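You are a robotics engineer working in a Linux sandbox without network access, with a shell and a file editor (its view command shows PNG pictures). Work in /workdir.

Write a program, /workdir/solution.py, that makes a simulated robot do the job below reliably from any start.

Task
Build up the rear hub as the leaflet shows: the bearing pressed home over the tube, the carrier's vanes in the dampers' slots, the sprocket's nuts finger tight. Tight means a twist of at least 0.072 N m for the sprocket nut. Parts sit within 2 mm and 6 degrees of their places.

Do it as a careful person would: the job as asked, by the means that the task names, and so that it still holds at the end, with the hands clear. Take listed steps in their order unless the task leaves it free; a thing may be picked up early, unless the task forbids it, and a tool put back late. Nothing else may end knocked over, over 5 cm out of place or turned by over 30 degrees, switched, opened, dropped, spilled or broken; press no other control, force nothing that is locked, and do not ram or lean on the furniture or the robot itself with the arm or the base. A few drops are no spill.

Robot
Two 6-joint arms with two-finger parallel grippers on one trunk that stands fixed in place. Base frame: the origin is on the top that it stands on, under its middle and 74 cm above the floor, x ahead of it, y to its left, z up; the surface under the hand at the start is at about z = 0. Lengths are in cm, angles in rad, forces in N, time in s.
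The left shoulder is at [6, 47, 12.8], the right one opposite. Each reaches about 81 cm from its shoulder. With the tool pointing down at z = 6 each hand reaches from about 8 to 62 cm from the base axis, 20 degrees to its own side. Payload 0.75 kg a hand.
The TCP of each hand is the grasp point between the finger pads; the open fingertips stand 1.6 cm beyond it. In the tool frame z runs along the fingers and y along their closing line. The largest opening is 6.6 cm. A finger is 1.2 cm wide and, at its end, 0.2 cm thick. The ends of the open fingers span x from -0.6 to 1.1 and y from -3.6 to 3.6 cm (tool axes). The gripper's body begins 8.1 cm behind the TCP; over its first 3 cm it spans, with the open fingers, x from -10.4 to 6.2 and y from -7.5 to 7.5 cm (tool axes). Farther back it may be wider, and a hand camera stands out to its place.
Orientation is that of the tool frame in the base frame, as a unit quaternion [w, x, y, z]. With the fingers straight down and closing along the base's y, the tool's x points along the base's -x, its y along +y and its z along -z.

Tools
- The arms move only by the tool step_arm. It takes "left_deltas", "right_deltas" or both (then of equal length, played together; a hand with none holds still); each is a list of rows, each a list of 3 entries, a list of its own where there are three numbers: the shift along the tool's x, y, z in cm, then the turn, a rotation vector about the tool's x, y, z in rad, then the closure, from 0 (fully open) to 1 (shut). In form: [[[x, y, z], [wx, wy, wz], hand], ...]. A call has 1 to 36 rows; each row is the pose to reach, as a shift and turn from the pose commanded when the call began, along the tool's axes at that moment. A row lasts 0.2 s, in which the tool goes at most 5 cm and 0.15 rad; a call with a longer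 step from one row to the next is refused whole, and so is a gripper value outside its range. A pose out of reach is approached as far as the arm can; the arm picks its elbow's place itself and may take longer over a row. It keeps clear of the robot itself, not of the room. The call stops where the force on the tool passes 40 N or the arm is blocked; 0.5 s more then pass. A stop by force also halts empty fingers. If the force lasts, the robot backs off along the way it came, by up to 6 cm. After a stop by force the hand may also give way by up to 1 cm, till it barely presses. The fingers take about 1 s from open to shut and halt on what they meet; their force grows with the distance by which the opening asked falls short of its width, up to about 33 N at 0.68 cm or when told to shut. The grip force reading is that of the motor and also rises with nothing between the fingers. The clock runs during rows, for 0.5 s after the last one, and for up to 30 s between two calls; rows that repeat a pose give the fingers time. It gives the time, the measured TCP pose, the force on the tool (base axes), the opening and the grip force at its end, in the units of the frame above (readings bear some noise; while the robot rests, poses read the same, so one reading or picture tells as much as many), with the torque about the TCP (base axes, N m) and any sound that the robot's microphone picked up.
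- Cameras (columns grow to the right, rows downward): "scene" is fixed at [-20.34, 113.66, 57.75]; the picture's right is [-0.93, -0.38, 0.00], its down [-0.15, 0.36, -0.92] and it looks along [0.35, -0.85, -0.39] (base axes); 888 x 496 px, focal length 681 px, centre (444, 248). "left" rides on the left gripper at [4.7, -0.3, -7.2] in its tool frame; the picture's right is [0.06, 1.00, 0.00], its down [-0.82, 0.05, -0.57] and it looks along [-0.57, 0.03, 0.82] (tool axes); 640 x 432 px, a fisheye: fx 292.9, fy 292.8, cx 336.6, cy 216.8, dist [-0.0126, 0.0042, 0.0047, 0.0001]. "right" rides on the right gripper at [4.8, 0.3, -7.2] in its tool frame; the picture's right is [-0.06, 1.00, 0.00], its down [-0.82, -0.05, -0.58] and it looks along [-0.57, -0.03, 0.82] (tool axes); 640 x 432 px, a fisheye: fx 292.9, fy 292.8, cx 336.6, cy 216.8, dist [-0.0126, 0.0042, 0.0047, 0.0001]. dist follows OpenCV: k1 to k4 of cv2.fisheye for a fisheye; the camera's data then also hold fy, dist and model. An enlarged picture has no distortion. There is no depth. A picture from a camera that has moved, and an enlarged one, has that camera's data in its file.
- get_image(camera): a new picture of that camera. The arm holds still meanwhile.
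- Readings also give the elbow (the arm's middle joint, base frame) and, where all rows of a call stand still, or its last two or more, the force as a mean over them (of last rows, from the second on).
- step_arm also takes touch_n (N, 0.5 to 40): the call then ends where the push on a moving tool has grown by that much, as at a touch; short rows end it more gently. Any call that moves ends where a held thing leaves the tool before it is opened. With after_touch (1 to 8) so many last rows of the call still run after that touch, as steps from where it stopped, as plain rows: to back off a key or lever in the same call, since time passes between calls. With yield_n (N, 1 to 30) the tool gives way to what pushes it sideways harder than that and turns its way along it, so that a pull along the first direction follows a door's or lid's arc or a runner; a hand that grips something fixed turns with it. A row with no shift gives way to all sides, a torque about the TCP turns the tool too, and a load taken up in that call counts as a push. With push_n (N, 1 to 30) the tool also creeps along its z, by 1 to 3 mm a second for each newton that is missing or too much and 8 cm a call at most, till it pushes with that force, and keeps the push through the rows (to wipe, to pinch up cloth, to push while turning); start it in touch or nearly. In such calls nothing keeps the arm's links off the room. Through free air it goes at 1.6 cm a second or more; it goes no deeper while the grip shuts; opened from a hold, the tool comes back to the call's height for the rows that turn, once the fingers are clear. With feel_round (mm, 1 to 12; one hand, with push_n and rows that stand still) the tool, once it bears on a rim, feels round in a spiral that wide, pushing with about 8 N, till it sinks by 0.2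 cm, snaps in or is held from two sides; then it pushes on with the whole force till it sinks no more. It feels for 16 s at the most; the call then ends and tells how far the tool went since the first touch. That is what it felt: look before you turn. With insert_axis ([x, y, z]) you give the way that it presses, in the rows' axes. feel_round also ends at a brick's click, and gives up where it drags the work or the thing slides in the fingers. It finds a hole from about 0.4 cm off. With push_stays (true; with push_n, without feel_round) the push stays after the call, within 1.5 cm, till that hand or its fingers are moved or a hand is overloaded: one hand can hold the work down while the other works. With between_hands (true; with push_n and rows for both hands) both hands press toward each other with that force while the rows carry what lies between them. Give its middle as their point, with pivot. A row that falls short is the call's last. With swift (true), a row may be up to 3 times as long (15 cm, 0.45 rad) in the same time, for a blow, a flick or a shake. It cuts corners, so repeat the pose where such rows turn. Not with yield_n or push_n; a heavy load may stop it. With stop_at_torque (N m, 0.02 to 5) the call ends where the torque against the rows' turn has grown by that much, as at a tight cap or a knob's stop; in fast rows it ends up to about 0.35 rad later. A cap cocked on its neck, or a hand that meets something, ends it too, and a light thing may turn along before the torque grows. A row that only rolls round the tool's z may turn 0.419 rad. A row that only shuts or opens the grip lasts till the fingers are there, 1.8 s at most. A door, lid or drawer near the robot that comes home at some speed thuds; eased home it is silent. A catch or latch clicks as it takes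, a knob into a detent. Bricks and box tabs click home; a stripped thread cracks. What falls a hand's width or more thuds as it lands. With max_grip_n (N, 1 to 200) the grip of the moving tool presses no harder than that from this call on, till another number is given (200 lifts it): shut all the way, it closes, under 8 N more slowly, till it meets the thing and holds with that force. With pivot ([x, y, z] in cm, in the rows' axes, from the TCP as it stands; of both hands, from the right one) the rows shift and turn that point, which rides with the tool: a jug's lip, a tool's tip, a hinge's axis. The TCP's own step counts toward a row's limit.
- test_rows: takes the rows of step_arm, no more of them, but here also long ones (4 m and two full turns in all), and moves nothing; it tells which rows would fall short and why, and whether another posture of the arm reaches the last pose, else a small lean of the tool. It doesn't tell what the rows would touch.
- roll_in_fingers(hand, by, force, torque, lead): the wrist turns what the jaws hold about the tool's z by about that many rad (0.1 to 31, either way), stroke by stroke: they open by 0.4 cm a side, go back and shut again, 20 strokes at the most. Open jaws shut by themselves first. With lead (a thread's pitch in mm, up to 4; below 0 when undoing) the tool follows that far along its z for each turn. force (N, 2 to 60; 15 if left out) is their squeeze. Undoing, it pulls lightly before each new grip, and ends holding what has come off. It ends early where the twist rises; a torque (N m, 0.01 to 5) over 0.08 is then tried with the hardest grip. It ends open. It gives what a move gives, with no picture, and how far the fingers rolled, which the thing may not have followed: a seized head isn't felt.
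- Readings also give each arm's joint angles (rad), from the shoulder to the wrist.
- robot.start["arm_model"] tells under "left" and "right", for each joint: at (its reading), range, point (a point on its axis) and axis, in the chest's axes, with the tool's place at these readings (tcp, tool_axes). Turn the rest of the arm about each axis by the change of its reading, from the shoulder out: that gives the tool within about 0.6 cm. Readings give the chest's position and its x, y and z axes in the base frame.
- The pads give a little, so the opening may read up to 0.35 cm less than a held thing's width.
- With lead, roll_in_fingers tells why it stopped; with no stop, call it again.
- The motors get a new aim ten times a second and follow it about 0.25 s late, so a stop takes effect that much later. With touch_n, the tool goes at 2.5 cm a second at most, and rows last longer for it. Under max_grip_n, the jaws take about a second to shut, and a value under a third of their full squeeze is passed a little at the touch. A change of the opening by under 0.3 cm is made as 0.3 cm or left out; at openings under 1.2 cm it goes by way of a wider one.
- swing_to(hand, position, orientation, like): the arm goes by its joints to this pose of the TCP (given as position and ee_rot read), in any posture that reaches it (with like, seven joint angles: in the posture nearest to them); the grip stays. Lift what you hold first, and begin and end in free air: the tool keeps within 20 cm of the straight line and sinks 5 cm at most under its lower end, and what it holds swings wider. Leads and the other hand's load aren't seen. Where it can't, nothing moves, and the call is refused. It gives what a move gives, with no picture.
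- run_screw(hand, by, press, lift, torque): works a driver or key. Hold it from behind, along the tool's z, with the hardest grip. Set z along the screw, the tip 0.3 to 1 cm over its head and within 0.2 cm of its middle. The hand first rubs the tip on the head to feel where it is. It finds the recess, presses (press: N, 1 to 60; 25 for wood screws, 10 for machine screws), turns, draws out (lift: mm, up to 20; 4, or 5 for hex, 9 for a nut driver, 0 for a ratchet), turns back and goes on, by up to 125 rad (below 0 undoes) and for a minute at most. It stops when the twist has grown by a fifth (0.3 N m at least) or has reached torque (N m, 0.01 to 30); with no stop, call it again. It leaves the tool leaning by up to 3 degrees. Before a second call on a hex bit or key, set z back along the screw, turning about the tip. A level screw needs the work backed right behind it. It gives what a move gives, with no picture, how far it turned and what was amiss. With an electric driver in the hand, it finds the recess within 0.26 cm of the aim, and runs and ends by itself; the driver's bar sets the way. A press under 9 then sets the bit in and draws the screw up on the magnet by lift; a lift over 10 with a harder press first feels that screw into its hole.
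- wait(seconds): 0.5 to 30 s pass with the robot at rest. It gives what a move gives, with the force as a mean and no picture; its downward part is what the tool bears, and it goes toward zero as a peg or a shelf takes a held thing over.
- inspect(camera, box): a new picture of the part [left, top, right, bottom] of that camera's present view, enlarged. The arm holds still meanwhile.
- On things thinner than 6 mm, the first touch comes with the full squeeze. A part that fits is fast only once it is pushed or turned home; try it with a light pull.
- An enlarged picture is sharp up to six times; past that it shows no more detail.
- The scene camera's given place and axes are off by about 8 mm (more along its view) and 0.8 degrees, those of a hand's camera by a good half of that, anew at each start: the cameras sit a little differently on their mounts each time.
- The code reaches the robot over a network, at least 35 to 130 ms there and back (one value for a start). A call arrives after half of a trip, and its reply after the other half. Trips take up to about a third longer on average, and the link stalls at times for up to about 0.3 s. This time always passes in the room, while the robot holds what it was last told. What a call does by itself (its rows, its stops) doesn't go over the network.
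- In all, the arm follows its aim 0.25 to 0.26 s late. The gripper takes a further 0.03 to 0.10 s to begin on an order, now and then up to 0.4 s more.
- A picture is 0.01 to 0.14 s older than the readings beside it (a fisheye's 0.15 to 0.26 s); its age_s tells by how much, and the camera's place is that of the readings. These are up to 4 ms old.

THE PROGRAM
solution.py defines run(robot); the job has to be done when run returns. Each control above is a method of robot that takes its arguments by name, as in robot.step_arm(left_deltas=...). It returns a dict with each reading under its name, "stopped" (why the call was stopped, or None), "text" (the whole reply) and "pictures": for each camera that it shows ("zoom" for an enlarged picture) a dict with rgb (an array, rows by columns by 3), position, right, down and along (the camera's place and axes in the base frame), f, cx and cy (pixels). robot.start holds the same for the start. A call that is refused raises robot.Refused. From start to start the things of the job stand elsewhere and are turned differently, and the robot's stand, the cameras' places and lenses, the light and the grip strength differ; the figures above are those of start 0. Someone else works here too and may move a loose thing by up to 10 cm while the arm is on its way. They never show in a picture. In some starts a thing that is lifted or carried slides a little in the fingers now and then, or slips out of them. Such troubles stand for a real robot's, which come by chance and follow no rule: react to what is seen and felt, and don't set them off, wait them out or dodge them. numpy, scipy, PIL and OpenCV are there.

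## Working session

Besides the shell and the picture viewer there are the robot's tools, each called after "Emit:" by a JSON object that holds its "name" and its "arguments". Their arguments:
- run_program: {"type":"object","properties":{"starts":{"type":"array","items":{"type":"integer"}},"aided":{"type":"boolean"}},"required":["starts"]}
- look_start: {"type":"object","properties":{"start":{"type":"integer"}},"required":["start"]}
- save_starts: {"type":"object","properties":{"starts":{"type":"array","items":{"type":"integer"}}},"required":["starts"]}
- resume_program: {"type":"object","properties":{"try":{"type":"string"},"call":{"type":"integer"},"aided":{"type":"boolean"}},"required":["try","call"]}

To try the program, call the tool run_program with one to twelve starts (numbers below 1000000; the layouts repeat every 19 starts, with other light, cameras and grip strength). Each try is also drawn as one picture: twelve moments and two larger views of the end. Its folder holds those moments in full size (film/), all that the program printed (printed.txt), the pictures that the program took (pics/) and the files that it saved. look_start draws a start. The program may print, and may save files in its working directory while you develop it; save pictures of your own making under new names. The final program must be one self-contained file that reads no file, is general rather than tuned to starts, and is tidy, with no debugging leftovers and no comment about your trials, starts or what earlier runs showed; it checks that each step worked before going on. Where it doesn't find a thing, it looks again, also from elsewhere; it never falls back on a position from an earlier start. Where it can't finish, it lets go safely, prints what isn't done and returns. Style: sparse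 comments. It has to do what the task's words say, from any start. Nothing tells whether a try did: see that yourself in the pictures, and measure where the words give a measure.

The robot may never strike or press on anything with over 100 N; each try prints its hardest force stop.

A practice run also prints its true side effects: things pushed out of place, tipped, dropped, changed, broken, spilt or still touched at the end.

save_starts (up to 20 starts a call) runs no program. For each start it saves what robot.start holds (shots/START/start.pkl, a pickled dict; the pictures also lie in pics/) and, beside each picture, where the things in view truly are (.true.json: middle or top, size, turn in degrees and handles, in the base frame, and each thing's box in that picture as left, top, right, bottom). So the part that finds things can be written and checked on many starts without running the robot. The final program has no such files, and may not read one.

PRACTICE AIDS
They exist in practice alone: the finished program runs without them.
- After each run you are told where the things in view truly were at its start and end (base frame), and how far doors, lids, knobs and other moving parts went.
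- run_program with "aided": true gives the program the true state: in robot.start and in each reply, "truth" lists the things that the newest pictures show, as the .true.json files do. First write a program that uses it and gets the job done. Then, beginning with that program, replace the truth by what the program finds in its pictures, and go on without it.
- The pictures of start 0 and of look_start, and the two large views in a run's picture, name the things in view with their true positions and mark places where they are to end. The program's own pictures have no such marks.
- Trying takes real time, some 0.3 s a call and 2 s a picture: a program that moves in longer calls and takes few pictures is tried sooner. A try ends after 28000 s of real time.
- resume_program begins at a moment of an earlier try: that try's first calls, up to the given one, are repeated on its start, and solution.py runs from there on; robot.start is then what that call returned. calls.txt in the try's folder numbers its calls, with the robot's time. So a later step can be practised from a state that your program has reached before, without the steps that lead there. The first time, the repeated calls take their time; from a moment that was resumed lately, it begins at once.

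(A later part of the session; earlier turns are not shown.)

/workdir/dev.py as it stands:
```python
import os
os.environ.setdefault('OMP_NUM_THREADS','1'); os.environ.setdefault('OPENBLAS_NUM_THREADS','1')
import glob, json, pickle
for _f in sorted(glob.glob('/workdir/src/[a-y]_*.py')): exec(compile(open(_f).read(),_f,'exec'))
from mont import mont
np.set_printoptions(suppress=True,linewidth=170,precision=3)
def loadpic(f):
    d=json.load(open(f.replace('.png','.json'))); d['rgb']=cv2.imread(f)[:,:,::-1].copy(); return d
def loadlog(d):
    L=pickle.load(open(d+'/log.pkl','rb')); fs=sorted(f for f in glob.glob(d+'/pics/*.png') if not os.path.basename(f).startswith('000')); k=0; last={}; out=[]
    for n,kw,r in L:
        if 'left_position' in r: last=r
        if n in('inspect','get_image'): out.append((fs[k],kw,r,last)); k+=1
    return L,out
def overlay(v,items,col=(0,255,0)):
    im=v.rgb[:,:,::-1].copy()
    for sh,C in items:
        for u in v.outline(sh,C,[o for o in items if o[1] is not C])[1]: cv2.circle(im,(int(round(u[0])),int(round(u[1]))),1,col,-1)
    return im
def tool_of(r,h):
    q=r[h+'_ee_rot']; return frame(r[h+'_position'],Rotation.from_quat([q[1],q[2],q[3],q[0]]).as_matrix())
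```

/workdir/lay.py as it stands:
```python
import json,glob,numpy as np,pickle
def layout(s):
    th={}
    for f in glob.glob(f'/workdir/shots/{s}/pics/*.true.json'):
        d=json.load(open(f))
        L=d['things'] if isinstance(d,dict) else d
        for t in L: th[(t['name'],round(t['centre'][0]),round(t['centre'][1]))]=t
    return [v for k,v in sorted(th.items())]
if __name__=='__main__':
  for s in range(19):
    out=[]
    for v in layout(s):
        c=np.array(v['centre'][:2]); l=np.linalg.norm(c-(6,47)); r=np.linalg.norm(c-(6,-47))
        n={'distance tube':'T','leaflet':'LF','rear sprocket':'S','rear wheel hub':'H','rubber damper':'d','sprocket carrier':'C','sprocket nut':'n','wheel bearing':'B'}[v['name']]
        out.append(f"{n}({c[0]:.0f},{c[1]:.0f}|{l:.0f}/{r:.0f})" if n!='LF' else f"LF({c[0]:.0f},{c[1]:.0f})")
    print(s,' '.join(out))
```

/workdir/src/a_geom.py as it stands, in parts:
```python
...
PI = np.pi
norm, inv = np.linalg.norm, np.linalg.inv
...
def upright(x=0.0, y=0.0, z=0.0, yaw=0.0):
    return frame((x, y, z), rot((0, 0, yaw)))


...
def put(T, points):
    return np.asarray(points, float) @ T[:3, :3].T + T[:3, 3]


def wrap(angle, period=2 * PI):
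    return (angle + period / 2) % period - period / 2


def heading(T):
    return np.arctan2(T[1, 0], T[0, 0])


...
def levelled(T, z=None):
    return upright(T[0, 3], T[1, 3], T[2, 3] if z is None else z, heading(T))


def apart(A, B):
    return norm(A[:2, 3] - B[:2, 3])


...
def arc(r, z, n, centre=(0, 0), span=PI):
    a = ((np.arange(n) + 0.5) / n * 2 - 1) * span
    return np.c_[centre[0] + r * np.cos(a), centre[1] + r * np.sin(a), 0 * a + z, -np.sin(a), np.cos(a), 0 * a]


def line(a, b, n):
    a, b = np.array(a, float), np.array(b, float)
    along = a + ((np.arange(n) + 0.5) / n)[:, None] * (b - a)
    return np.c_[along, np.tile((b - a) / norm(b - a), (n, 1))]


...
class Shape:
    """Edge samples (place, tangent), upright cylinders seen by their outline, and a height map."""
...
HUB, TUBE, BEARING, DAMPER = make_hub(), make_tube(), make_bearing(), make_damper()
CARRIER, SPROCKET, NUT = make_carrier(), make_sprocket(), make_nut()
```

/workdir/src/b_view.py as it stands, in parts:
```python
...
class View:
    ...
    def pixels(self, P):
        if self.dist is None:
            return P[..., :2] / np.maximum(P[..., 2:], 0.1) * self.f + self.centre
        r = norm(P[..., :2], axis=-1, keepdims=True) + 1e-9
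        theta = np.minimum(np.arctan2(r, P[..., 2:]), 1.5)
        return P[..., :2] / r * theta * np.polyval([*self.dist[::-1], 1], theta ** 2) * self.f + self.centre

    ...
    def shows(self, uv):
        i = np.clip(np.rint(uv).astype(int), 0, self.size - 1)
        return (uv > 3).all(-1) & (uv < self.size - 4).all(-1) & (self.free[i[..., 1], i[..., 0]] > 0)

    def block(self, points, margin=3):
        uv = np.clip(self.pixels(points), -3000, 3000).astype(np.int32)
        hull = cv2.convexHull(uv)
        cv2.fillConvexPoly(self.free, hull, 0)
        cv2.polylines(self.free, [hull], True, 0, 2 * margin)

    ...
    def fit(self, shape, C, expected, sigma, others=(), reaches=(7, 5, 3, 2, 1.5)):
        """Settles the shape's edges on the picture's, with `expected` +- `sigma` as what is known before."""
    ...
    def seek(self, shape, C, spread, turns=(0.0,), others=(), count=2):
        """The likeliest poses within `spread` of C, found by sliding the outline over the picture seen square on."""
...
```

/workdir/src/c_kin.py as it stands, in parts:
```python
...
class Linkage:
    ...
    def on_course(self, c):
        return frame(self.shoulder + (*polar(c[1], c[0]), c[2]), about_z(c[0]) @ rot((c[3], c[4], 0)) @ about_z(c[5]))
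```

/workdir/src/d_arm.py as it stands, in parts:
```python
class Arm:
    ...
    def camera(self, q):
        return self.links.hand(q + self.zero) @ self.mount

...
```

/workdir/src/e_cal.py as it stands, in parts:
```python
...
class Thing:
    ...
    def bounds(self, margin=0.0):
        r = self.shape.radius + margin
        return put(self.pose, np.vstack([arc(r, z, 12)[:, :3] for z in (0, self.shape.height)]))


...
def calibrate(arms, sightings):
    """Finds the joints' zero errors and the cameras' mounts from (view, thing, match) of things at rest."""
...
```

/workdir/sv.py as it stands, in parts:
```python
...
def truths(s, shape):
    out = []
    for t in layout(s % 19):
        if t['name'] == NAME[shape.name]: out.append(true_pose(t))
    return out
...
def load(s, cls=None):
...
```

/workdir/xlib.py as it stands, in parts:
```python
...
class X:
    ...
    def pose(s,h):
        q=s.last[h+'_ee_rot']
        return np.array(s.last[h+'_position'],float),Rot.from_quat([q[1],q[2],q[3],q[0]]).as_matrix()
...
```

View /workdir/tmp/m.jpg

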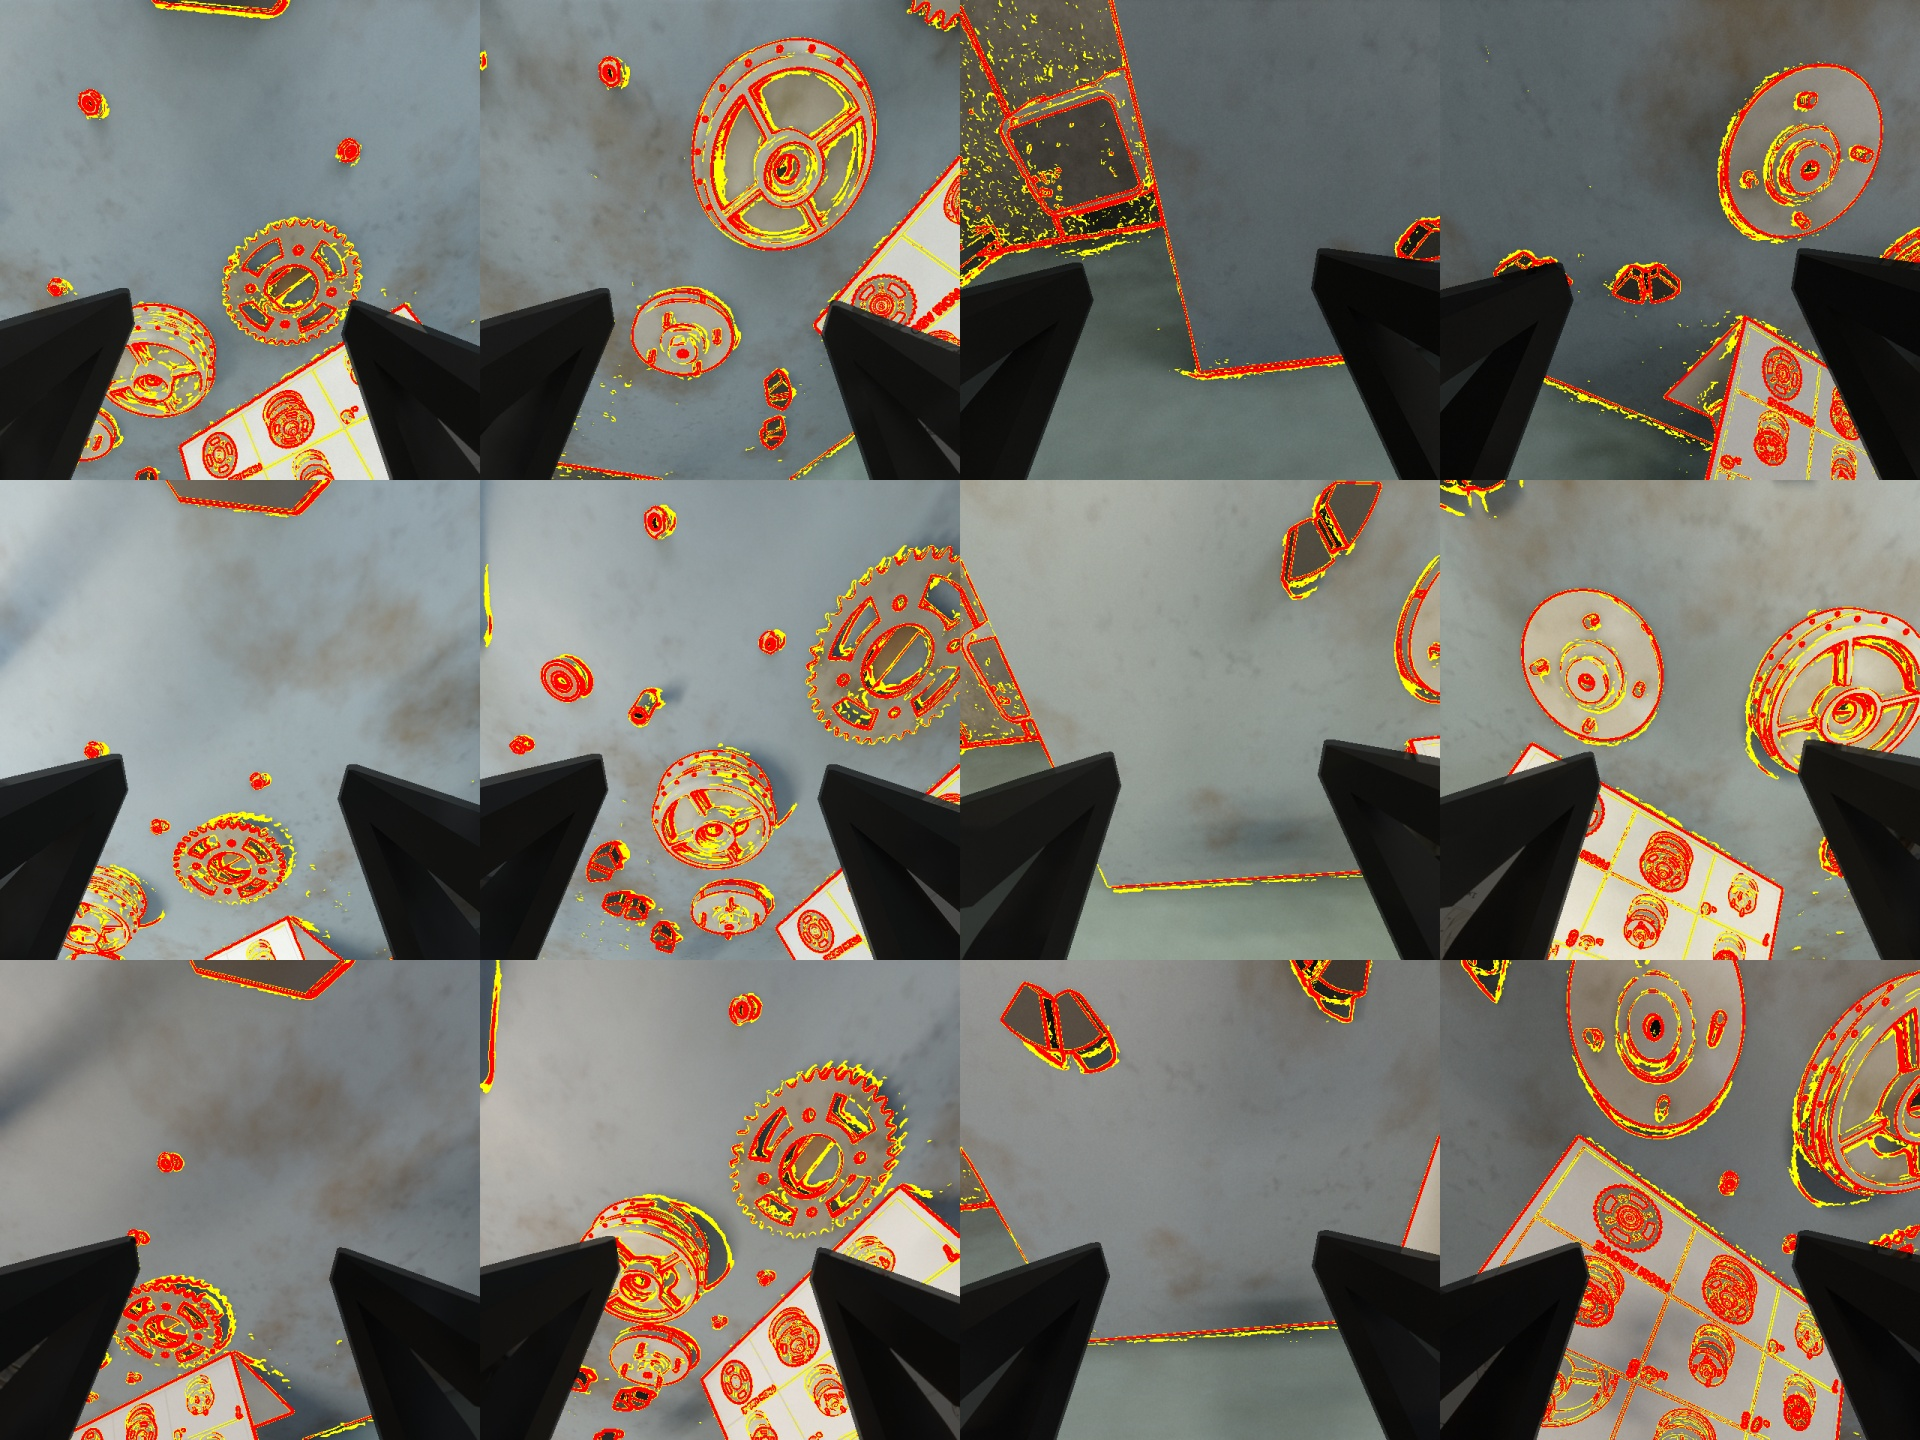

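```bash
cd /workdir && cat > s2.py <<'EOF'
from sv import *
import sys
def clues(view, z, step, least=12):
    if not hasattr(view,'marked'):
        view.marked = (cv2.Sobel(view.tone, -1, 1, 0) ** 2 + cv2.Sobel(view.tone, -1, 0, 1) ** 2).sum(2) > 60 ** 2
    rays = view.rays(np.argwhere(view.marked & (view.free > 0))[:, ::-1]) @ view.pose[:3, :3].T
    eye = view.pose[:3, 3]
    rays = rays[rays[:, 2] < -0.62 * norm(rays, axis=1)]
    P = eye[:2] + rays[:, :2] * (z - eye[2]) / rays[:, 2:]
    P = P[(P[:,0]>-6)&(P[:,0]<70)]
    cells, counts = np.unique(np.rint(P / step), axis=0, return_counts=True)
    return cells[counts >= least] * step
def big(s):
    b, views = load(s); out = {}
    for shape, rest, nt in ((HUB, 0, 8), (SPROCKET, 2.2, 15), (CARRIER, 0, 8)):
        T = truths(s, shape)[0]; found = []
        for k, v in enumerate(views):
            if k % 9 == 0: continue
            cands = []
            for c in clues(v, rest + shape.level, 12, 300):
                C = inv(v.pose) @ upright(*c, rest)
                for D in v.seek(shape, C, 6.5, np.arange(nt) * PI / 2 / nt, count=1):
                    m = v.fit(shape, D, D, [.05, .05, .3, 2, 2, 1.5], reaches=(10, 7, 5, 3, 2, 1.5)); cands.append(m)
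            for m in cands: found.append((m.score, m.samples, k, apart(v.pose @ m.pose, T), m))
        out[shape.name] = [(a, n, k, d) for a, n, k, d, m in found]
    return out
if __name__ == '__main__':
    from multiprocessing import Pool
    t = time.time(); S = list(range(190, 209)); R = Pool(2).map(big, S); print(time.time() - t)
    for s, out in zip(S, R):
        line_ = []
        for n, f in out.items():
            good = {}
            for a, c, k, d in f:
                if d < 5 and a > .45 and c > 80: good[k] = max(good.get(k, 0), a)
            bad = max([(a, c) for a, c, k, d in f if d >= 5 and c > 80], default=(0, 0))
            line_.append('%s L%d R%d best %.2f bad %.2f/%d' % (n[:3], sum(k < 9 for k in good), sum(k >= 9 for k in good), max(good.values(), default=0), *bad))
        print(s, ' | '.join(line_))
EOF
python3 s2.py
```

```text
177.35655403137207
190 hub L3 R1 best 0.85 bad 0.36/324 | spr L4 R0 best 0.89 bad 0.33/266 | car L3 R4 best 0.81 bad 0.44/304
191 hub L5 R2 best 0.85 bad 0.47/182 | spr L3 R2 best 0.89 bad 0.38/337 | car L2 R5 best 0.82 bad 0.45/196
192 hub L2 R4 best 0.86 bad 0.33/317 | spr L6 R2 best 0.89 bad 0.36/249 | car L0 R3 best 0.82 bad 0.48/165
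193 hub L1 R3 best 0.76 bad 0.29/234 | spr L4 R2 best 0.85 bad 0.34/373 | car L0 R5 best 0.82 bad 0.44/162
194 hub L2 R2 best 0.79 bad 0.40/209 | spr L4 R1 best 0.85 bad 0.32/210 | car L1 R3 best 0.74 bad 0.47/203
195 hub L2 R1 best 0.82 bad 0.33/138 | spr L5 R0 best 0.89 bad 0.32/382 | car L2 R4 best 0.84 bad 0.41/282
196 hub L5 R2 best 0.82 bad 0.43/118 | spr L6 R1 best 0.91 bad 0.48/99 | car L1 R4 best 0.78 bad 0.44/154
197 hub L3 R2 best 0.86 bad 0.58/412 | spr L4 R0 best 0.88 bad 0.35/382 | car L2 R5 best 0.85 bad 0.44/390
198 hub L1 R3 best 0.81 bad 0.30/415 | spr L4 R1 best 0.89 bad 0.37/113 | car L0 R4 best 0.76 bad 0.36/391
199 hub L3 R5 best 0.83 bad 0.31/141 | spr L4 R2 best 0.89 bad 0.35/250 | car L1 R6 best 0.83 bad 0.43/128
200 hub L4 R1 best 0.83 bad 0.29/336 | spr L4 R1 best 0.85 bad 0.36/213 | car L0 R4 best 0.74 bad 0.41/392
201 hub L3 R5 best 0.85 bad 0.30/420 | spr L4 R1 best 0.89 bad 0.30/198 | car L0 R3 best 0.79 bad 0.43/253
202 hub L4 R2 best 0.77 bad 0.32/299 | spr L6 R2 best 0.82 bad 0.32/303 | car L1 R5 best 0.79 bad 0.37/399
203 hub L3 R2 best 0.81 bad 0.35/402 | spr L4 R1 best 0.93 bad 0.31/182 | car L2 R4 best 0.86 bad 0.37/388
204 hub L3 R4 best 0.80 bad 0.31/370 | spr L4 R2 best 0.85 bad 0.31/274 | car L0 R6 best 0.80 bad 0.48/226
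205 hub L1 R2 best 0.84 bad 0.36/409 | spr L4 R0 best 0.88 bad 0.32/291 | car L2 R4 best 0.81 bad 0.41/362
206 hub L3 R1 best 0.83 bad 0.34/423 | spr L5 R0 best 0.87 bad 0.39/83 | car L2 R4 best 0.80 bad 0.39/148
207 hub L5 R3 best 0.84 bad 0.32/427 | spr L4 R1 best 0.91 bad 0.38/235 | car L1 R4 best 0.80 bad 0.48/246
208 hub L2 R2 best 0.82 bad 0.30/420 | spr L4 R1 best 0.90 bad 0.31/256 | car L1 R4 best 0.77 bad 0.45/289
```

```bash
cd /workdir && cat > s3.py <<'EOF'
from sv import *
from s2 import clues
import sys
def make_leaflet():
    at = lambda s, y: (-9.65 + s * 0.5, y, 0.5 + s * 0.866)
    edges = [line(at(s, -21), at(s, 21), 40) for s in (0, 29.7)] + [line(at(0, y), at(29.7, y), 30) for y in (-21, 21)]
    edges += [line(at(s, -20), at(s, 20), 20) for s in (9.7, 18.3)] + [line(at(1.15, y), at(26.75, y), 15) for y in (-6.65, 6.65)]
    return Shape('leaflet', 1, 1, 26.5, edges, lambda x, y, r: 0 * r)
LEAFLET = make_leaflet()
def stage1(s):
    b, views = load(s); sight = []; th = []
    for shape, rest, nt in ((HUB, 0, 8), (SPROCKET, 2.2, 15), (CARRIER, 0, 8)):
        found = []
        for k, v in enumerate(views):
            if k % 9 == 0: continue
            cands = []
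            for c in clues(v, rest + shape.level, 12, 300):
                C = inv(v.pose) @ upright(*c, rest)
                for D in v.seek(shape, C, 6.5, np.arange(nt) * PI / 2 / nt, count=1):
                    m = v.fit(shape, D, D, [.05, .05, .3, 2, 2, 1.5], reaches=(10, 7, 5, 3, 2, 1.5))
                    if m.samples > 100 and m.score > .52: cands.append(m)
            if cands: found.append((v, max(cands, key=lambda m: m.score)))
        v, m = max(found, key=lambda e: e[1].score); t = Thing(shape, levelled(v.pose @ m.pose, rest)); th.append(t)
        sight += [(v, t, m) for v, m in found if apart(v.pose @ m.pose, t.pose) < 9]
    r = calibrate(b.arms, sight)
    for v in views: v.pose = v.arm.camera(v.q)
    t0 = time.time(); L = []
    for v in views[::9]:
        for x in range(50, 75, 6):
            for y in range(-24, 25, 6):
                C = inv(v.pose) @ upright(x, y, 0); m = v.fit(LEAFLET, C, C, [.006, .006, .1, 5, 5, .3], reaches=(30, 20, 14, 9, 6, 4, 2, 1.5)); L.append((m.score * min(1, m.samples / 120), v.pose @ m.pose, v.arm.side))
    T = truths(s, LEAFLET)[0] @ upright(yaw=PI / 2); best = [max((l for l in L if l[2] == sd), key=lambda l: l[0]) for sd in ('left', 'right')]
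    bad = max(l[0] for l in L if apart(l[1], T) > 3)
    txt = '%d n%d res %.1f/%.1f ' % (s, len(r), np.median(r), r.max()) + ' '.join('%s %.2f' % (t.shape.name[:3], apart(t.pose, truths(s, t.shape)[0])) for t in th)
    txt += ' | leaflet ' + ' '.join('%.2f %.1fcm %.1fdeg' % (l[0], apart(l[1], T), np.degrees(wrap(heading(l[1]) - heading(T)))) for l in best) + ' bad %.2f %.1fs' % (bad, time.time() - t0)
    pickle.dump(([(a.zero, a.mount) for a in b.arms], [(t.shape.name, t.pose) for t in th], max(best, key=lambda l: l[0])[1]), open('tmp/st1_%d.pkl' % s, 'wb'))
    return txt
if __name__ == '__main__':
    from multiprocessing import Pool
    for t in Pool(2).map(stage1, range(190, 209)): print(t)
EOF
time python3 s3.py
```

```text
190 n15 res 1.7/2.4 hub 0.20 spr 0.24 car 0.20 | leaflet 0.72 0.4cm 0.4deg 0.70 0.8cm -1.0deg bad 0.46 1.3s
191 n19 res 2.1/22.0 hub 0.43 spr 0.49 car 0.23 | leaflet 0.72 0.2cm -0.3deg 0.74 0.7cm -1.1deg bad 0.55 1.3s
192 n17 res 1.3/2.5 hub 0.29 spr 0.22 car 0.74 | leaflet 0.69 1.0cm 0.8deg 0.72 0.4cm -0.7deg bad 0.49 1.3s
193 n15 res 1.7/3.0 hub 0.66 spr 0.56 car 0.74 | leaflet 0.66 0.5cm 0.1deg 0.57 1.5cm -1.4deg bad 0.50 1.4s
194 n12 res 1.7/2.6 hub 0.75 spr 0.88 car 0.60 | leaflet 0.65 0.4cm 1.0deg 0.68 1.2cm -0.7deg bad 0.52 1.2s
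195 n14 res 1.9/4.4 hub 0.63 spr 0.60 car 0.55 | leaflet 0.68 1.2cm 0.8deg 0.70 1.5cm -0.8deg bad 0.55 1.3s
196 n19 res 1.2/1.8 hub 0.39 spr 0.42 car 0.36 | leaflet 0.70 0.6cm 0.9deg 0.71 1.1cm -0.1deg bad 0.54 1.3s
197 n16 res 1.8/33.0 hub 0.19 spr 0.40 car 0.09 | leaflet 0.70 0.2cm -0.1deg 0.76 1.1cm -0.6deg bad 0.58 1.1s
198 n12 res 1.2/2.0 hub 0.64 spr 0.53 car 0.90 | leaflet 0.73 1.1cm 0.7deg 0.65 1.5cm -1.1deg bad 0.50 1.1s
199 n21 res 2.2/48.1 hub 0.23 spr 0.21 car 0.25 | leaflet 0.69 0.6cm 0.7deg 0.67 0.6cm -0.6deg bad 0.52 1.2s
200 n14 res 1.7/24.9 hub 0.47 spr 0.40 car 0.30 | leaflet 0.66 1.1cm 0.5deg 0.63 0.2cm -1.0deg bad 0.48 1.1s
201 n16 res 2.6/4.7 hub 0.92 spr 0.98 car 0.84 | leaflet 0.76 0.7cm 1.4deg 0.71 0.8cm -1.0deg bad 0.52 1.1s
202 n19 res 1.8/3.5 hub 0.23 spr 0.26 car 0.11 | leaflet 0.67 0.5cm 0.1deg 0.62 0.6cm -1.0deg bad 0.46 1.2s
203 n15 res 2.8/5.1 hub 0.79 spr 0.78 car 0.92 | leaflet 0.69 0.9cm 1.0deg 0.69 0.6cm -1.3deg bad 0.49 1.2s
204 n19 res 1.4/22.7 hub 0.24 spr 0.27 car 0.47 | leaflet 0.70 0.5cm 0.0deg 0.66 1.0cm -0.9deg bad 0.49 1.2s
205 n13 res 1.4/3.8 hub 0.12 spr 0.05 car 0.09 | leaflet 0.70 0.7cm 1.1deg 0.74 0.9cm -0.8deg bad 0.50 1.3s
206 n14 res 1.3/4.0 hub 0.54 spr 0.80 car 0.45 | leaflet 0.68 0.5cm 0.2deg 0.71 2.0cm -2.2deg bad 0.52 1.2s
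207 n17 res 2.4/12.6 hub 0.51 spr 0.51 car 0.90 | leaflet 0.68 1.5cm 2.0deg 0.70 0.4cm 0.1deg bad 0.50 1.1s
208 n14 res 1.2/1.7 hub 0.27 spr 0.41 car 0.23 | leaflet 0.71 0.6cm -0.2deg 0.64 1.0cm -2.2deg bad 0.50 1.2s
real	3m23.481s
user	6m26.799s
sys	0m0.746s
```

```bash
cd /workdir && cat > s4.py <<'EOF'
from sv import *
from s2 import clues
import sys
SH = {s.name: s for s in (HUB, SPROCKET, CARRIER)}
def post(x, y, r, z0, z1): return np.vstack([arc(r, z, 12, (x, y))[:, :3] for z in (z0, z1)])
def hide(v, P):
    Q = put(inv(v.pose), P); Q = Q[Q[:, 2] > 1]
    if len(Q) > 2: v.block(Q)
def stage2(s):
    b, views = load(s); cal, th, leaf = pickle.load(open('tmp/st1_%d.pkl' % s, 'rb')); t0 = time.time()
    for a, (z, m) in zip(b.arms, cal): a.zero, a.mount = z, m
    views = [v for k, v in enumerate(views) if k % 9]
    for v in views:
        v.pose = v.arm.camera(v.q)
        for n, p in th: hide(v, Thing(SH[n], p).bounds(.4))
        hide(v, put(leaf, [(x, y, z) for y in np.linspace(-21.7, 21.7, 7) for x, z in ((-10.3, 0), (10.3, 0), (-3, 13), (5.2, 26.8))]))
        hide(v, post(0, 0, 5.3, 0, 4))
        for a in b.arms: hide(v, post(*a.links.shoulder[:2], 7, 0, 3))
    txt = '%d ' % s
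    for shape, count, nt, step in ((DAMPER, 4, 40, 8), (BEARING, 1, 1, 8), (TUBE, 1, 1, 6), (NUT, 4, 3, 6)):
        cands = []
        for v in views:
            for c in clues(v, shape.level, step, 25):
                C = inv(v.pose) @ upright(*c, 0)
                for D in v.seek(shape, C, step * .55, np.arange(nt) * 2 * PI / (shape.fold or 1) / nt, count=2):
                    m = v.fit(shape, D, D, [.008, .008, .3 if shape.fold else .01, 1, 1, .2], reaches=(4, 3, 2, 1.5))
                    cands.append((m.score * min(1, m.samples / (.55 * len(shape.edges))) ** .7, levelled(v.pose @ m.pose, 0), m, v))
        cands.sort(key=lambda c: -c[0]); T = truths(s, shape); got = []
        for q, p, m, v in cands:
            if all(apart(p, g[1]) > max(1.5, shape.radius) for g in got): got.append((q, p, m, v))
        txt += '| %s ' % shape.name[:3] + ' '.join('%.2f%s' % (q, '' if min([apart(p, t) for t in T], default=0) < 1.6 else 'X(%d,%d)' % tuple(p[:2, 3])) for q, p, m, v in got[:count + 1])
        for q, p, m, v in got[:count]:
            for w in views: hide(w, Thing(shape, p).bounds(.3))
    return txt + ' %.0fs' % (time.time() - t0)
if __name__ == '__main__':
    from multiprocessing import Pool
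    for t in Pool(2).map(stage2, range(190, 209)): print(t)
EOF
time python3 s4.py
```

```text
190 | dam 0.94 0.92 0.91 0.88 0.40X(13,-3)| bea 0.93 0.39X(26,25)| tub 0.77 0.58X(38,23)| nut 0.91 0.88 0.87 0.86 0.50X(38,24) 10s
191 | dam 0.92 0.89 0.89 0.87 0.39X(35,-74)| bea 0.93 0.31X(5,1)| tub 0.77 0.62X(8,32)| nut 0.88 0.79 0.77 0.76X(7,5) 0.50X(1,10) 10s
192 | dam 0.93 0.92 0.86 0.84 0.38X(41,-19)| bea 0.90 0.37X(47,1)| tub 0.79 0.57X(39,-19)| nut 0.84 0.84 0.83 0.73 0.42X(28,-63) 8s
193 | dam 0.94 0.92 0.84 0.79 0.43X(42,57)| bea 0.88 0.41X(43,11)| tub 0.66 0.53X(41,14)| nut 0.90 0.84 0.79 0.61 0.54X(33,59) 8s
194 | dam 0.91 0.91 0.88 0.85 0.38X(0,-10)| bea 0.87 0.31X(0,10)| tub 0.74 0.54X(4,-2)| nut 0.83 0.81 0.77 0.73 0.49X(2,-5) 9s
195 | dam 0.94 0.92 0.88 0.85 0.36X(-2,-11)| bea 0.91 0.33X(51,-72)| tub 0.71 0.48X(-6,-1)| nut 0.89 0.86 0.85 0.43X(28,-62) 0.41X(38,-59) 9s
196 | dam 0.95 0.93 0.92 0.92 0.36X(-2,-10)| bea 0.93 0.31X(35,18)| tub 0.80 0.53X(30,-25)| nut 0.83 0.81 0.78 0.56 0.48X(36,-59) 11s
197 | dam 0.93 0.89 0.86 0.84 0.39X(7,7)| bea 0.90 0.35X(39,76)| tub 0.75 0.54X(10,28)| nut 0.83 0.79 0.78 0.78 0.47 8s
198 | dam 0.95 0.92 0.91 0.87 0.38X(35,63)| bea 0.92 0.35X(42,61)| tub 0.81 0.61X(32,25)| nut 0.88 0.87 0.86 0.81 0.57X(41,62) 10s
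199 | dam 0.93 0.92 0.92 0.91 0.39X(-2,-10)| bea 0.93 0.40X(48,5)| tub 0.76 0.59X(47,2)| nut 0.83 0.80 0.80 0.76 0.61X(32,61) 8s
200 | dam 0.89 0.88 0.87 0.82 0.36X(49,-71)| bea 0.41 0.36X(23,25)| tub 0.61X(21,21) 0.56X(38,-35)| nut 0.80 0.75 0.74 0.67 0.51X(36,-43) 9s
201 | dam 0.92 0.86 0.81 0.79 0.40X(54,62)| bea 0.93 0.42X(49,62)| tub 0.73 0.56X(3,3)| nut 0.88 0.82 0.80 0.78 0.62X(49,61) 8s
202 | dam 0.91 0.90 0.90 0.87 0.40X(-1,-11)| bea 0.84 0.31X(36,-75)| tub 0.68 0.54X(2,-4)| nut 0.73 0.69 0.65 0.65 0.43X(42,20) 9s
203 | dam 0.90 0.89 0.89 0.87 0.42X(4,-9)| bea 0.95 0.32X(39,-73)| tub 0.77 0.51X(16,-43)| nut 0.83 0.81 0.76 0.75 0.49X(1,10) 9s
204 | dam 0.94 0.89 0.87 0.80 0.39X(39,-26)| bea 0.90 0.35X(28,59)| tub 0.72 0.50X(38,-37)| nut 0.86 0.81 0.81 0.74 0.47X(42,59) 11s
205 | dam 0.96 0.95 0.94 0.85 0.36X(-2,-10)| bea 0.91 0.34X(45,2)| tub 0.80 0.59X(44,0)| nut 0.91 0.83 0.76 0.70 0.52X(1,9) 11s
206 | dam 0.89 0.89 0.86 0.85 0.33X(13,-43)| bea 0.91 0.34X(37,77)| tub 0.74 0.65X(9,29)| nut 0.86 0.84 0.84 0.78 0.52X(0,-11) 9s
207 | dam 0.95 0.95 0.94 0.90 0.39X(-1,10)| bea 0.91 0.32X(26,21)| tub 0.78 0.60X(25,18)| nut 0.86 0.82 0.76 0.72 0.50X(2,9) 10s
208 | dam 0.93 0.90 0.89 0.79 0.38X(-1,-10)| bea 0.94 0.36X(48,61)| tub 0.65 0.55X(9,10)| nut 0.83 0.83 0.82 0.73 0.52X(48,61) 8s
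real	1m35.622s
user	3m2.306s
sys	0m0.455s
```

```bash
cd /workdir && cat > s5.py <<'EOF'
from sv import *
b, views = load(190)
def cover(poses, k=0):
    X, Y = np.meshgrid(np.arange(-4, 68, .5), np.arange(-70, 70, .5), indexing='ij'); N = np.zeros(X.shape)
    for arm, v in ((b.arms[0], views[2]), (b.arms[1], views[11])):
        s = -np.sign(arm.links.shoulder[1])
        for bearing, span, lean in poses:
            C = inv(arm.links.on_course(np.r_[s * bearing, span, 11.5, 0, -lean, 0]) @ arm.nominal_mount); ok = np.ones(X.shape, bool)
            for dx, dy in ((2.5, 0), (-2.5, 0), (0, 2.5), (0, -2.5)):
                P = np.stack([X + dx, Y + dy, 0 * X + 1], -1); Q = put(C, P); ok &= v.shows(v.pixels(Q)) & (Q[..., 2] > 1)
            d = np.stack([X, Y, 0 * X], -1) - inv(C)[:3, 3]; ok &= -d[..., 2] > .66 * norm(d, axis=-1); N += ok
    im = np.array([(0, 0, 0), (0, 0, 200), (0, 200, 200), (0, 200, 0), (255, 255, 255)], np.uint8)[np.minimum(N, 4).astype(int)]
    im = cv2.resize(im, None, fx=3, fy=3, interpolation=cv2.INTER_NEAREST)
    for s in range(19):
        for t in layout(s):
            if t['name'] != 'leaflet': cv2.circle(im, (int((t['centre'][1] + 70) * 6), int((t['centre'][0] + 4) * 6)), 3, (255, 100, 0), -1)
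    return im[::-1, ::-1]
A = ((1.45, 21, 0), (.7, 21, 0), (-.05, 21, 0), (-.05, 40, .1), (.35, 42, .1), (.72, 42, .1), (1.08, 42, .1), (1.42, 40, .05))
B = ((1.45, 21, 0), (.75, 21, 0), (0, 21, 0), (-.1, 35, 0), (.4, 33, 0), (.9, 33, 0), (1.4, 34, 0), (1.4, 44, .1), (1.05, 44, .15), (.7, 42, .2), (.35, 44, .15), (0, 45, .15))
C = ((1.5, 24, 0), (.9, 24, 0), (.3, 24, 0), (-.2, 26, 0), (-.1, 42, .1), (.28, 41, .1), (.66, 41, .1), (1.04, 41, .1), (1.42, 41, .1))
D = ((1.5, 22, 0), (.95, 22, 0), (.4, 22, 0), (-.15, 22, 0), (-.15, 36, 0), (.25, 36, 0), (.65, 36, 0), (1.05, 36, 0), (1.45, 36, 0), (1.3, 42, .2), (.85, 42, .2), (.4, 42, .2))
cv2.imwrite('tmp/m.jpg', np.vstack([np.hstack([cover(A), cover(B)]), np.hstack([cover(C), cover(D)])]))
EOF
python3 s5.py
```

```text
(no output)
```

View /workdir/tmp/m.jpg

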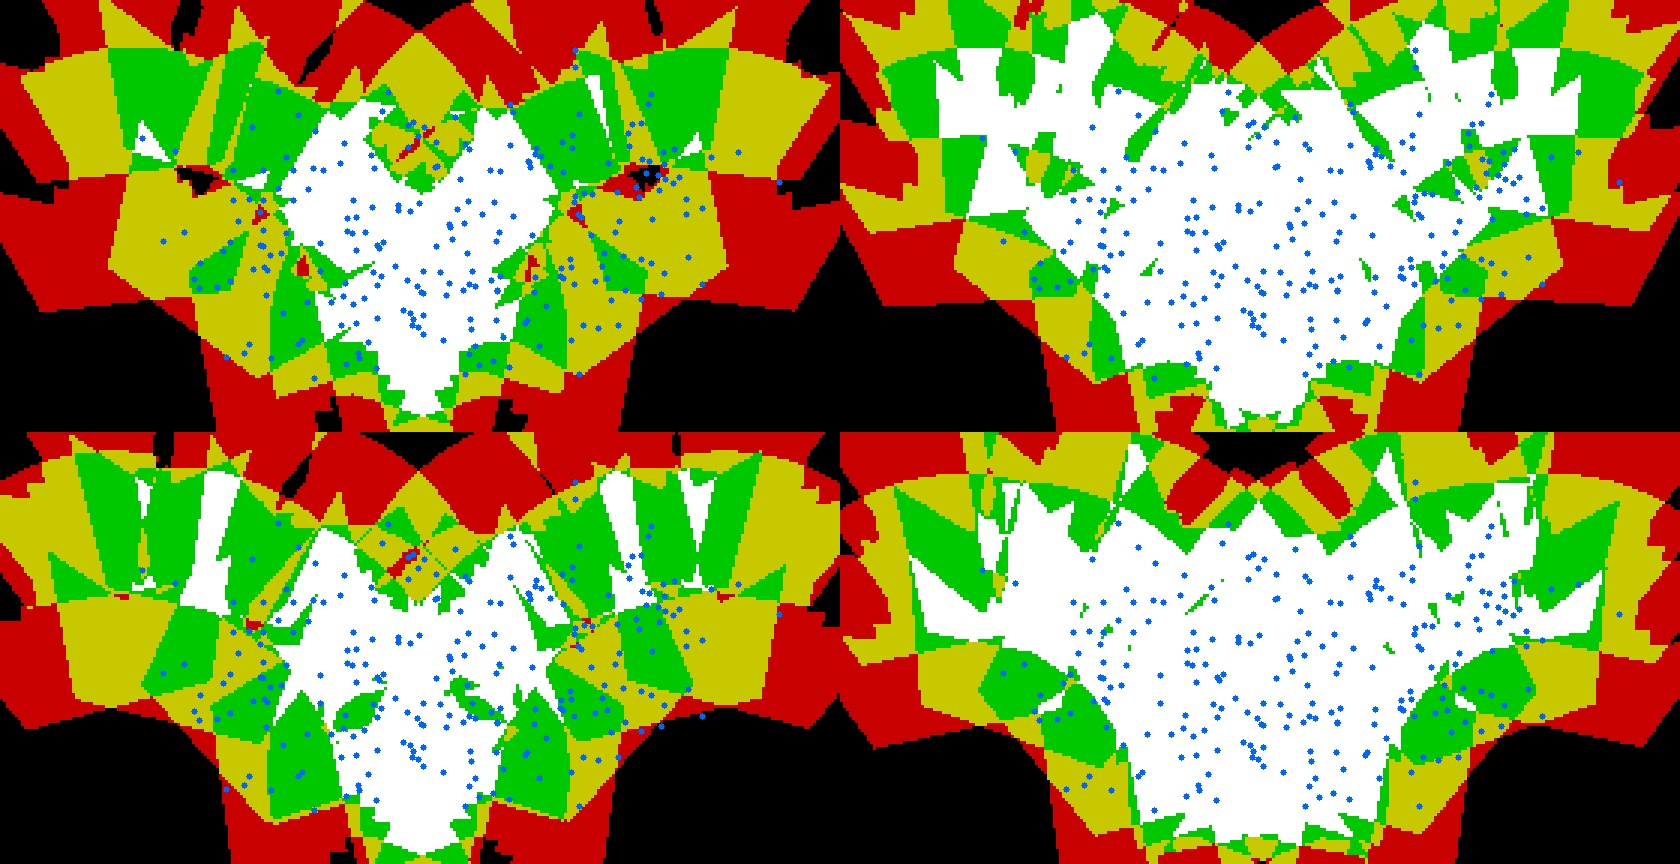

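```bash
cd /workdir && cat x4.py | sed -n 1,200p | grep -n "def run" ; sed -n '/^def run/,$p' x4.py | cut -c1-260; cut -c1-150 runs/013_start8/printed.txt | sed -n '14,75p'
```

```text
50:def run(robot):
def run(robot):
    robot = Rec(robot)
    try:
        b, hub = setup(robot); arm = b.arms[1]; print('calls', robot.n)
        tube = b.of(TUBE)[0]
        place = fetch(b, arm, tube, hub, turns_of(upright(z=1.05), TUBE), 6.0)
        goal = hub.pose @ place @ inv(arm.held); pt = arm.held[:3, 3]
        ok = arm.line_up(raised(goal, 4.8 + .3), pt); print('  lined', ok, fd(offset(goal, arm.hand)))
        ok = arm.sink_to(goal[2, 3] + 2.3); print('  sunk', ok, fd(offset(goal, arm.hand)), st(arm))
        tube.rest = 1.05; b.let_go(arm, .6, 4); b.sight(arm, hub); print('  ', tr(robot, 'tube', hub.pose), tr(robot, 'hub', hub.pose))
        br = b.of(BEARING)[0]
        place = fetch(b, arm, br, hub, turns_of(upright(z=SEAT), BEARING), 1.2)
        goal = hub.pose @ place @ inv(arm.held); pt = arm.held[:3, 3]
        ok = arm.line_up(raised(goal, 1.2 + .2), pt); print('  lined', ok, fd(offset(goal, arm.hand)))
        for k in range(4): arm.sink(.3); print('  sink', fd(offset(goal, arm.hand)), st(arm))
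        br.rest = 6.9; b.let_go(arm, .8, 3); b.sight(arm, hub); print('  ', tr(robot, 'bearing', hub.pose))
        arm.closure = 1 - 3.0 / 6.6; P = upright(*hub.pose[:2, 3], hub.top, facing_of(arm.hand)) @ frame((.32, 0, 0))
        arm.line_up(raised(P, 1.4))
        for k in range(12):
            arm.sink(.5); print('  press', fd(offset(P, arm.hand)), st(arm))
            if arm.stopped or arm.force[2] > 38: break
        arm.move(raised(P, 5)); arm.move(raised(P, 5)); b.sight(arm, hub); print('  ', tr(robot, 'bearing', hub.pose)); br.rest = SEAT; br.pose = at_height(hub.pose, SEAT)
        print('calls', robot.n)
        pockets = [upright(yaw=k * PI / 2) @ upright(DAMPER_AXIS, 0, POCKET) for k in range(4)]
        for d in b.of(DAMPER):
            place = fetch(b, arm, d, hub, pockets, 2.45)
            if place is None: continue
            pockets = [p for p in pockets if apart(p, place) > 1]
            goal = hub.pose @ place @ inv(arm.held); pt = arm.held[:3, 3]
            ok = arm.line_up(raised(goal, 2.45 + .2), pt); print('  lined', ok, fd(offset(goal, arm.hand)))
            for k in range(4): arm.sink(.55); print('  sink', fd(offset(goal, arm.hand)), st(arm))
            d.rest = POCKET; b.let_go(arm, .7, 5); b.sight(arm, hub); print('  ', tr(robot, 'damper', d.pose), fmt(hub.pose @ place), tr(robot, 'hub', hub.pose))
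        print('calls', robot.n)
        _pk.dump(dict(cal=[(a.zero, a.mount) for a in b.arms], things=[(t.shape.name, t.pose, t.rest) for t in b.things], leaflet=b.leaflet), open('state.pkl', 'wb'))
    finally:
        robot.save()
facing_of = heading
[0.864 0.728 1.121 0.766 0.19  1.498 1.397 1.193 0.996 1.942] right [-0.582 -0.011  0.054 -0.28   2.33  -0.571] [0.00 -0.41 0.33 deg | -0.09 0.11 -0.2
(32.54 -6.66 0.00 | -82.1 tilt 0.0) (33.00 -6.30 0.00 | -82.0 tilt 0.0)
calls 48
tube pick True score 0.68 w 1.54 F [-0.3 -1.9  3.5]  (20.75 1.68 0.43 | 80.5 tilt 0.0) [0.04 0.11 -0.08 deg | -0.05 -0.03 -0.10]
  held 0.81 [0.42 -0.33 -0.00 deg | 0.03 0.03 -0.09] w 1.54 F [ 0.1  0.6 -2.2] 
  held 0.74 [0.02 0.03 -0.00 deg | -0.01 0.00 0.01] w 1.54 F [-1.4  0.5 -2.5] 
  base 0.78 n 366 [0.00 0.00 -0.08 deg | -0.04 -0.04 0.07]
  lined True [-0.01 -0.02 0.19 deg | -0.06 -0.02 5.42]
  sunk True [0.04 -0.17 0.21 deg | -0.01 0.06 2.24] w 1.54 F [ 0.  -0.5  1.5] 
   tube c[33.1, -6.2, 3.4] yaw 161.0 tilt 0 z[1.0, 5.8] hub c[33.0, -6.3, 3.5] yaw -82.0 tilt 0 z[0.0, 7.1]
bearing pick True score 0.74 w 3.55 F [-0.9 -1.2  3.7]  (12.90 0.08 0.06 | 90.5 tilt 0.0) [0.09 0.11 -0.06 deg | -0.01 -0.03 -0.17]
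  held 0.74 [-0.04 0.27 -0.00 deg | -0.00 0.00 0.01] w 3.55 F [ 0.3  1.6 -2.7] 
  held 0.67 [-0.09 -0.07 -0.00 deg | -0.00 -0.00 -0.00] w 3.49 F [ 0.2 -0.7 -1.5] 
  base 0.79 n 315 [0.00 0.00 -0.08 deg | 0.00 0.02 -0.03]
  lined True [-0.16 0.12 -0.30 deg | 0.01 0.03 1.67]
  sink [-0.21 0.02 -0.30 deg | 0.05 0.06 1.43] w 3.49 F [-0.2  0.5 -0.3] 
  sink [-0.16 0.12 -0.29 deg | -0.02 0.07 1.12] w 3.49 F [ 0.3 -0.1  0.7] 
  sink [-0.21 0.02 -0.29 deg | 0.04 0.07 0.88] w 3.49 F [-0.2  0.3  5.5] 
  sink [-0.33 0.07 -0.70 deg | 0.06 0.07 0.89] w 3.49 F [-1.4 -1.8  9.7] 
   bearing c[33.0, -6.2, 6.6] yaw -22.0 tilt 0 z[6.0, 7.2]
  press [0.22 -0.42 0.18 deg | 0.05 -0.04 1.16] w 3.00 F [-0.2  0.7  1.5] 
  press [0.22 -0.42 0.18 deg | 0.01 -0.06 0.60] w 3.00 F [0.6 0.1 0.7] 
  press [0.28 -0.57 0.18 deg | 0.01 -0.12 0.14] w 3.00 F [ 0.2 -0.1  4.1] 
  press [0.23 -0.68 0.18 deg | 0.06 -0.13 0.11] w 3.00 F [-1.7 -2.4 12.5] 
  press [0.22 -1.19 0.19 deg | 0.07 -0.14 0.10] w 3.00 F [-2.5 -4.3 17. ] 
  press [0.21 -1.19 -0.22 deg | 0.06 -0.13 0.01] w 3.00 F [-5.2 -7.1 20.1] 
  press [0.16 -1.55 -0.07 deg | 0.08 -0.13 -0.01] w 3.00 F [ -7.5 -10.1  27.8] 
  press [0.22 -1.70 0.19 deg | 0.10 -0.12 -0.01] w 3.00 F [ -9.7 -14.9  33.8] 
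  press [0.27 -2.11 0.19 deg | 0.09 -0.14 0.05] w 3.00 F [-0.4 -1.2 -0.2] stopped in row 2 (right hand): the force on the tool passed its limit at 44 
   bearing c[33.0, -6.3, 6.5] yaw -22.0 tilt 0 z[5.9, 7.1]
calls 109
damper pick True score 0.75 w 2.98 F [-0.4 -0.5  7.2]  (28.68 -32.97 -0.21 | -91.1 tilt 0.0) [0.10 -0.01 0.03 deg | 0.02 -0.08 -0.05]
  held 0.58 [-0.15 2.03 0.54 deg | -0.08 -0.01 0.03] w 2.98 F [ 0.2  0.  -1.7] 
  held 0.60 [-0.34 0.31 0.26 deg | -0.00 0.02 -0.02] w 2.98 F [-2.5 -3.3 -0.1] 
  base 0.82 n 219 [0.00 0.00 -0.09 deg | 0.01 0.02 -0.03]
  lined True [0.00 0.26 -0.33 deg | -0.02 -0.16 2.63]
  sink [0.08 0.11 -0.32 deg | -0.06 -0.14 2.12] w 2.98 F [-0.5  0.1 -0.3] 
  sink [0.11 0.22 -0.32 deg | -0.14 -0.15 1.54] w 2.98 F [1.  0.  0.3] 
  sink [0.08 0.11 -0.32 deg | 0.01 -0.07 1.05] w 2.98 F [0.3 0.2 1.1] 
  sink [0.08 0.11 -0.31 deg | 0.05 -0.02 0.72] w 2.98 F [-0.2 -1.6  6.5] 
   damper c[33.7, -10.0, 5.8] yaw -82.0 tilt 0 z[4.6, 7.0] (33.08 -10.41 4.66 | -82.0 tilt 0.0) hub c[33.0, -6.2, 3.5] yaw -81.0 tilt 0 z[0.0, 7.1]
damper pick True score 0.73 w 2.98 F [ 0.1 -1.3  7.1]  (22.61 -23.81 -0.08 | 170.6 tilt 0.0) [-0.10 -0.04 -0.01 deg | 0.11 0.05 -0.02]
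  held 0.59 [0.55 2.19 -1.57 deg | -0.09 -0.08 -0.09] w 2.98 F [-0.1  0.5 -1.9] 
  held 0.56 [0.18 0.19 -0.11 deg | -0.00 -0.01 -0.01] w 2.98 F [-1.5 -2.8 -0.5] 
  base 0.73 n 200 [0.00 0.00 0.12 deg | -0.03 -0.02 -0.01]
  lined True [-0.02 0.21 -0.04 deg | -0.02 0.08 2.69]
  sink [-0.09 0.12 -0.04 deg | -0.02 0.06 2.29] w 2.98 F [ 0.  -0.4  0. ] 
  sink [-0.06 -0.04 -0.03 deg | -0.04 -0.03 1.77] w 2.98 F [ 0.2 -1.7 -0.5] 
  sink [0.02 0.05 -0.02 deg | -0.07 -0.05 1.33] w 2.98 F [1.  1.  0.9] 
  sink [0.11 -0.02 -0.11 deg | -0.04 0.03 0.89] w 2.97 F [-1.2 -0.6  7.5] 
   damper c[29.2, -6.8, 5.8] yaw -170.0 tilt 0 z[4.6, 7.0] (28.69 -7.15 4.68 | -172.0 tilt 0.0) hub c[33.0, -6.2, 3.5] yaw -81.0 tilt 0 z[0.0, 7.1]
damper pick False score 0.65 w 4.75 F [0.1 0.9 1.6]  (12.97 -33.22 -0.13 | 67.2 tilt 0.0) [0.22 0.01 0.06 deg | 0.04 0.25 2.08]
no plan damper
damper pick True score 0.76 w 2.97 F [1.3 0.8 3. ]  (38.06 -40.24 -0.14 | 37.3 tilt 0.0) [-0.06 -0.11 -0.32 deg | -0.16 0.07 -0.12]
  held 0.66 [-1.00 -2.46 1.39 deg | 0.09 -0.10 -0.15] w 2.97 F [ 0.4  0.7 -3.1] 
  held 0.66 [7.67 4.82 0.46 deg | -0.14 0.18 -0.26] w 2.97 F [-2.3 -4.9 -1.3] 
  base 0.76 n 224 [0.00 0.00 -0.01 deg | -0.01 0.02 -0.03]
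  lined True [-0.08 -0.39 -0.64 deg | 0.36 -0.00 2.50]
  sink [0.09 -0.68 -0.51 deg | 0.36 0.02 2.15] w 2.97 F [0.5 1.1 0.7] 
  sink [0.19 -0.71 -0.62 deg | 0.36 0.09 1.77] w 2.97 F [0.1 0.3 1.1] 
  sink [0.19 -0.71 -0.62 deg | 0.24 0.07 1.28] w 2.97 F [ 0.9 -0.3  0.7] 
  sink [0.35 -0.99 -0.52 deg | 0.20 0.08 0.80] w 2.97 F [0.2 1.1 2.2] 
```

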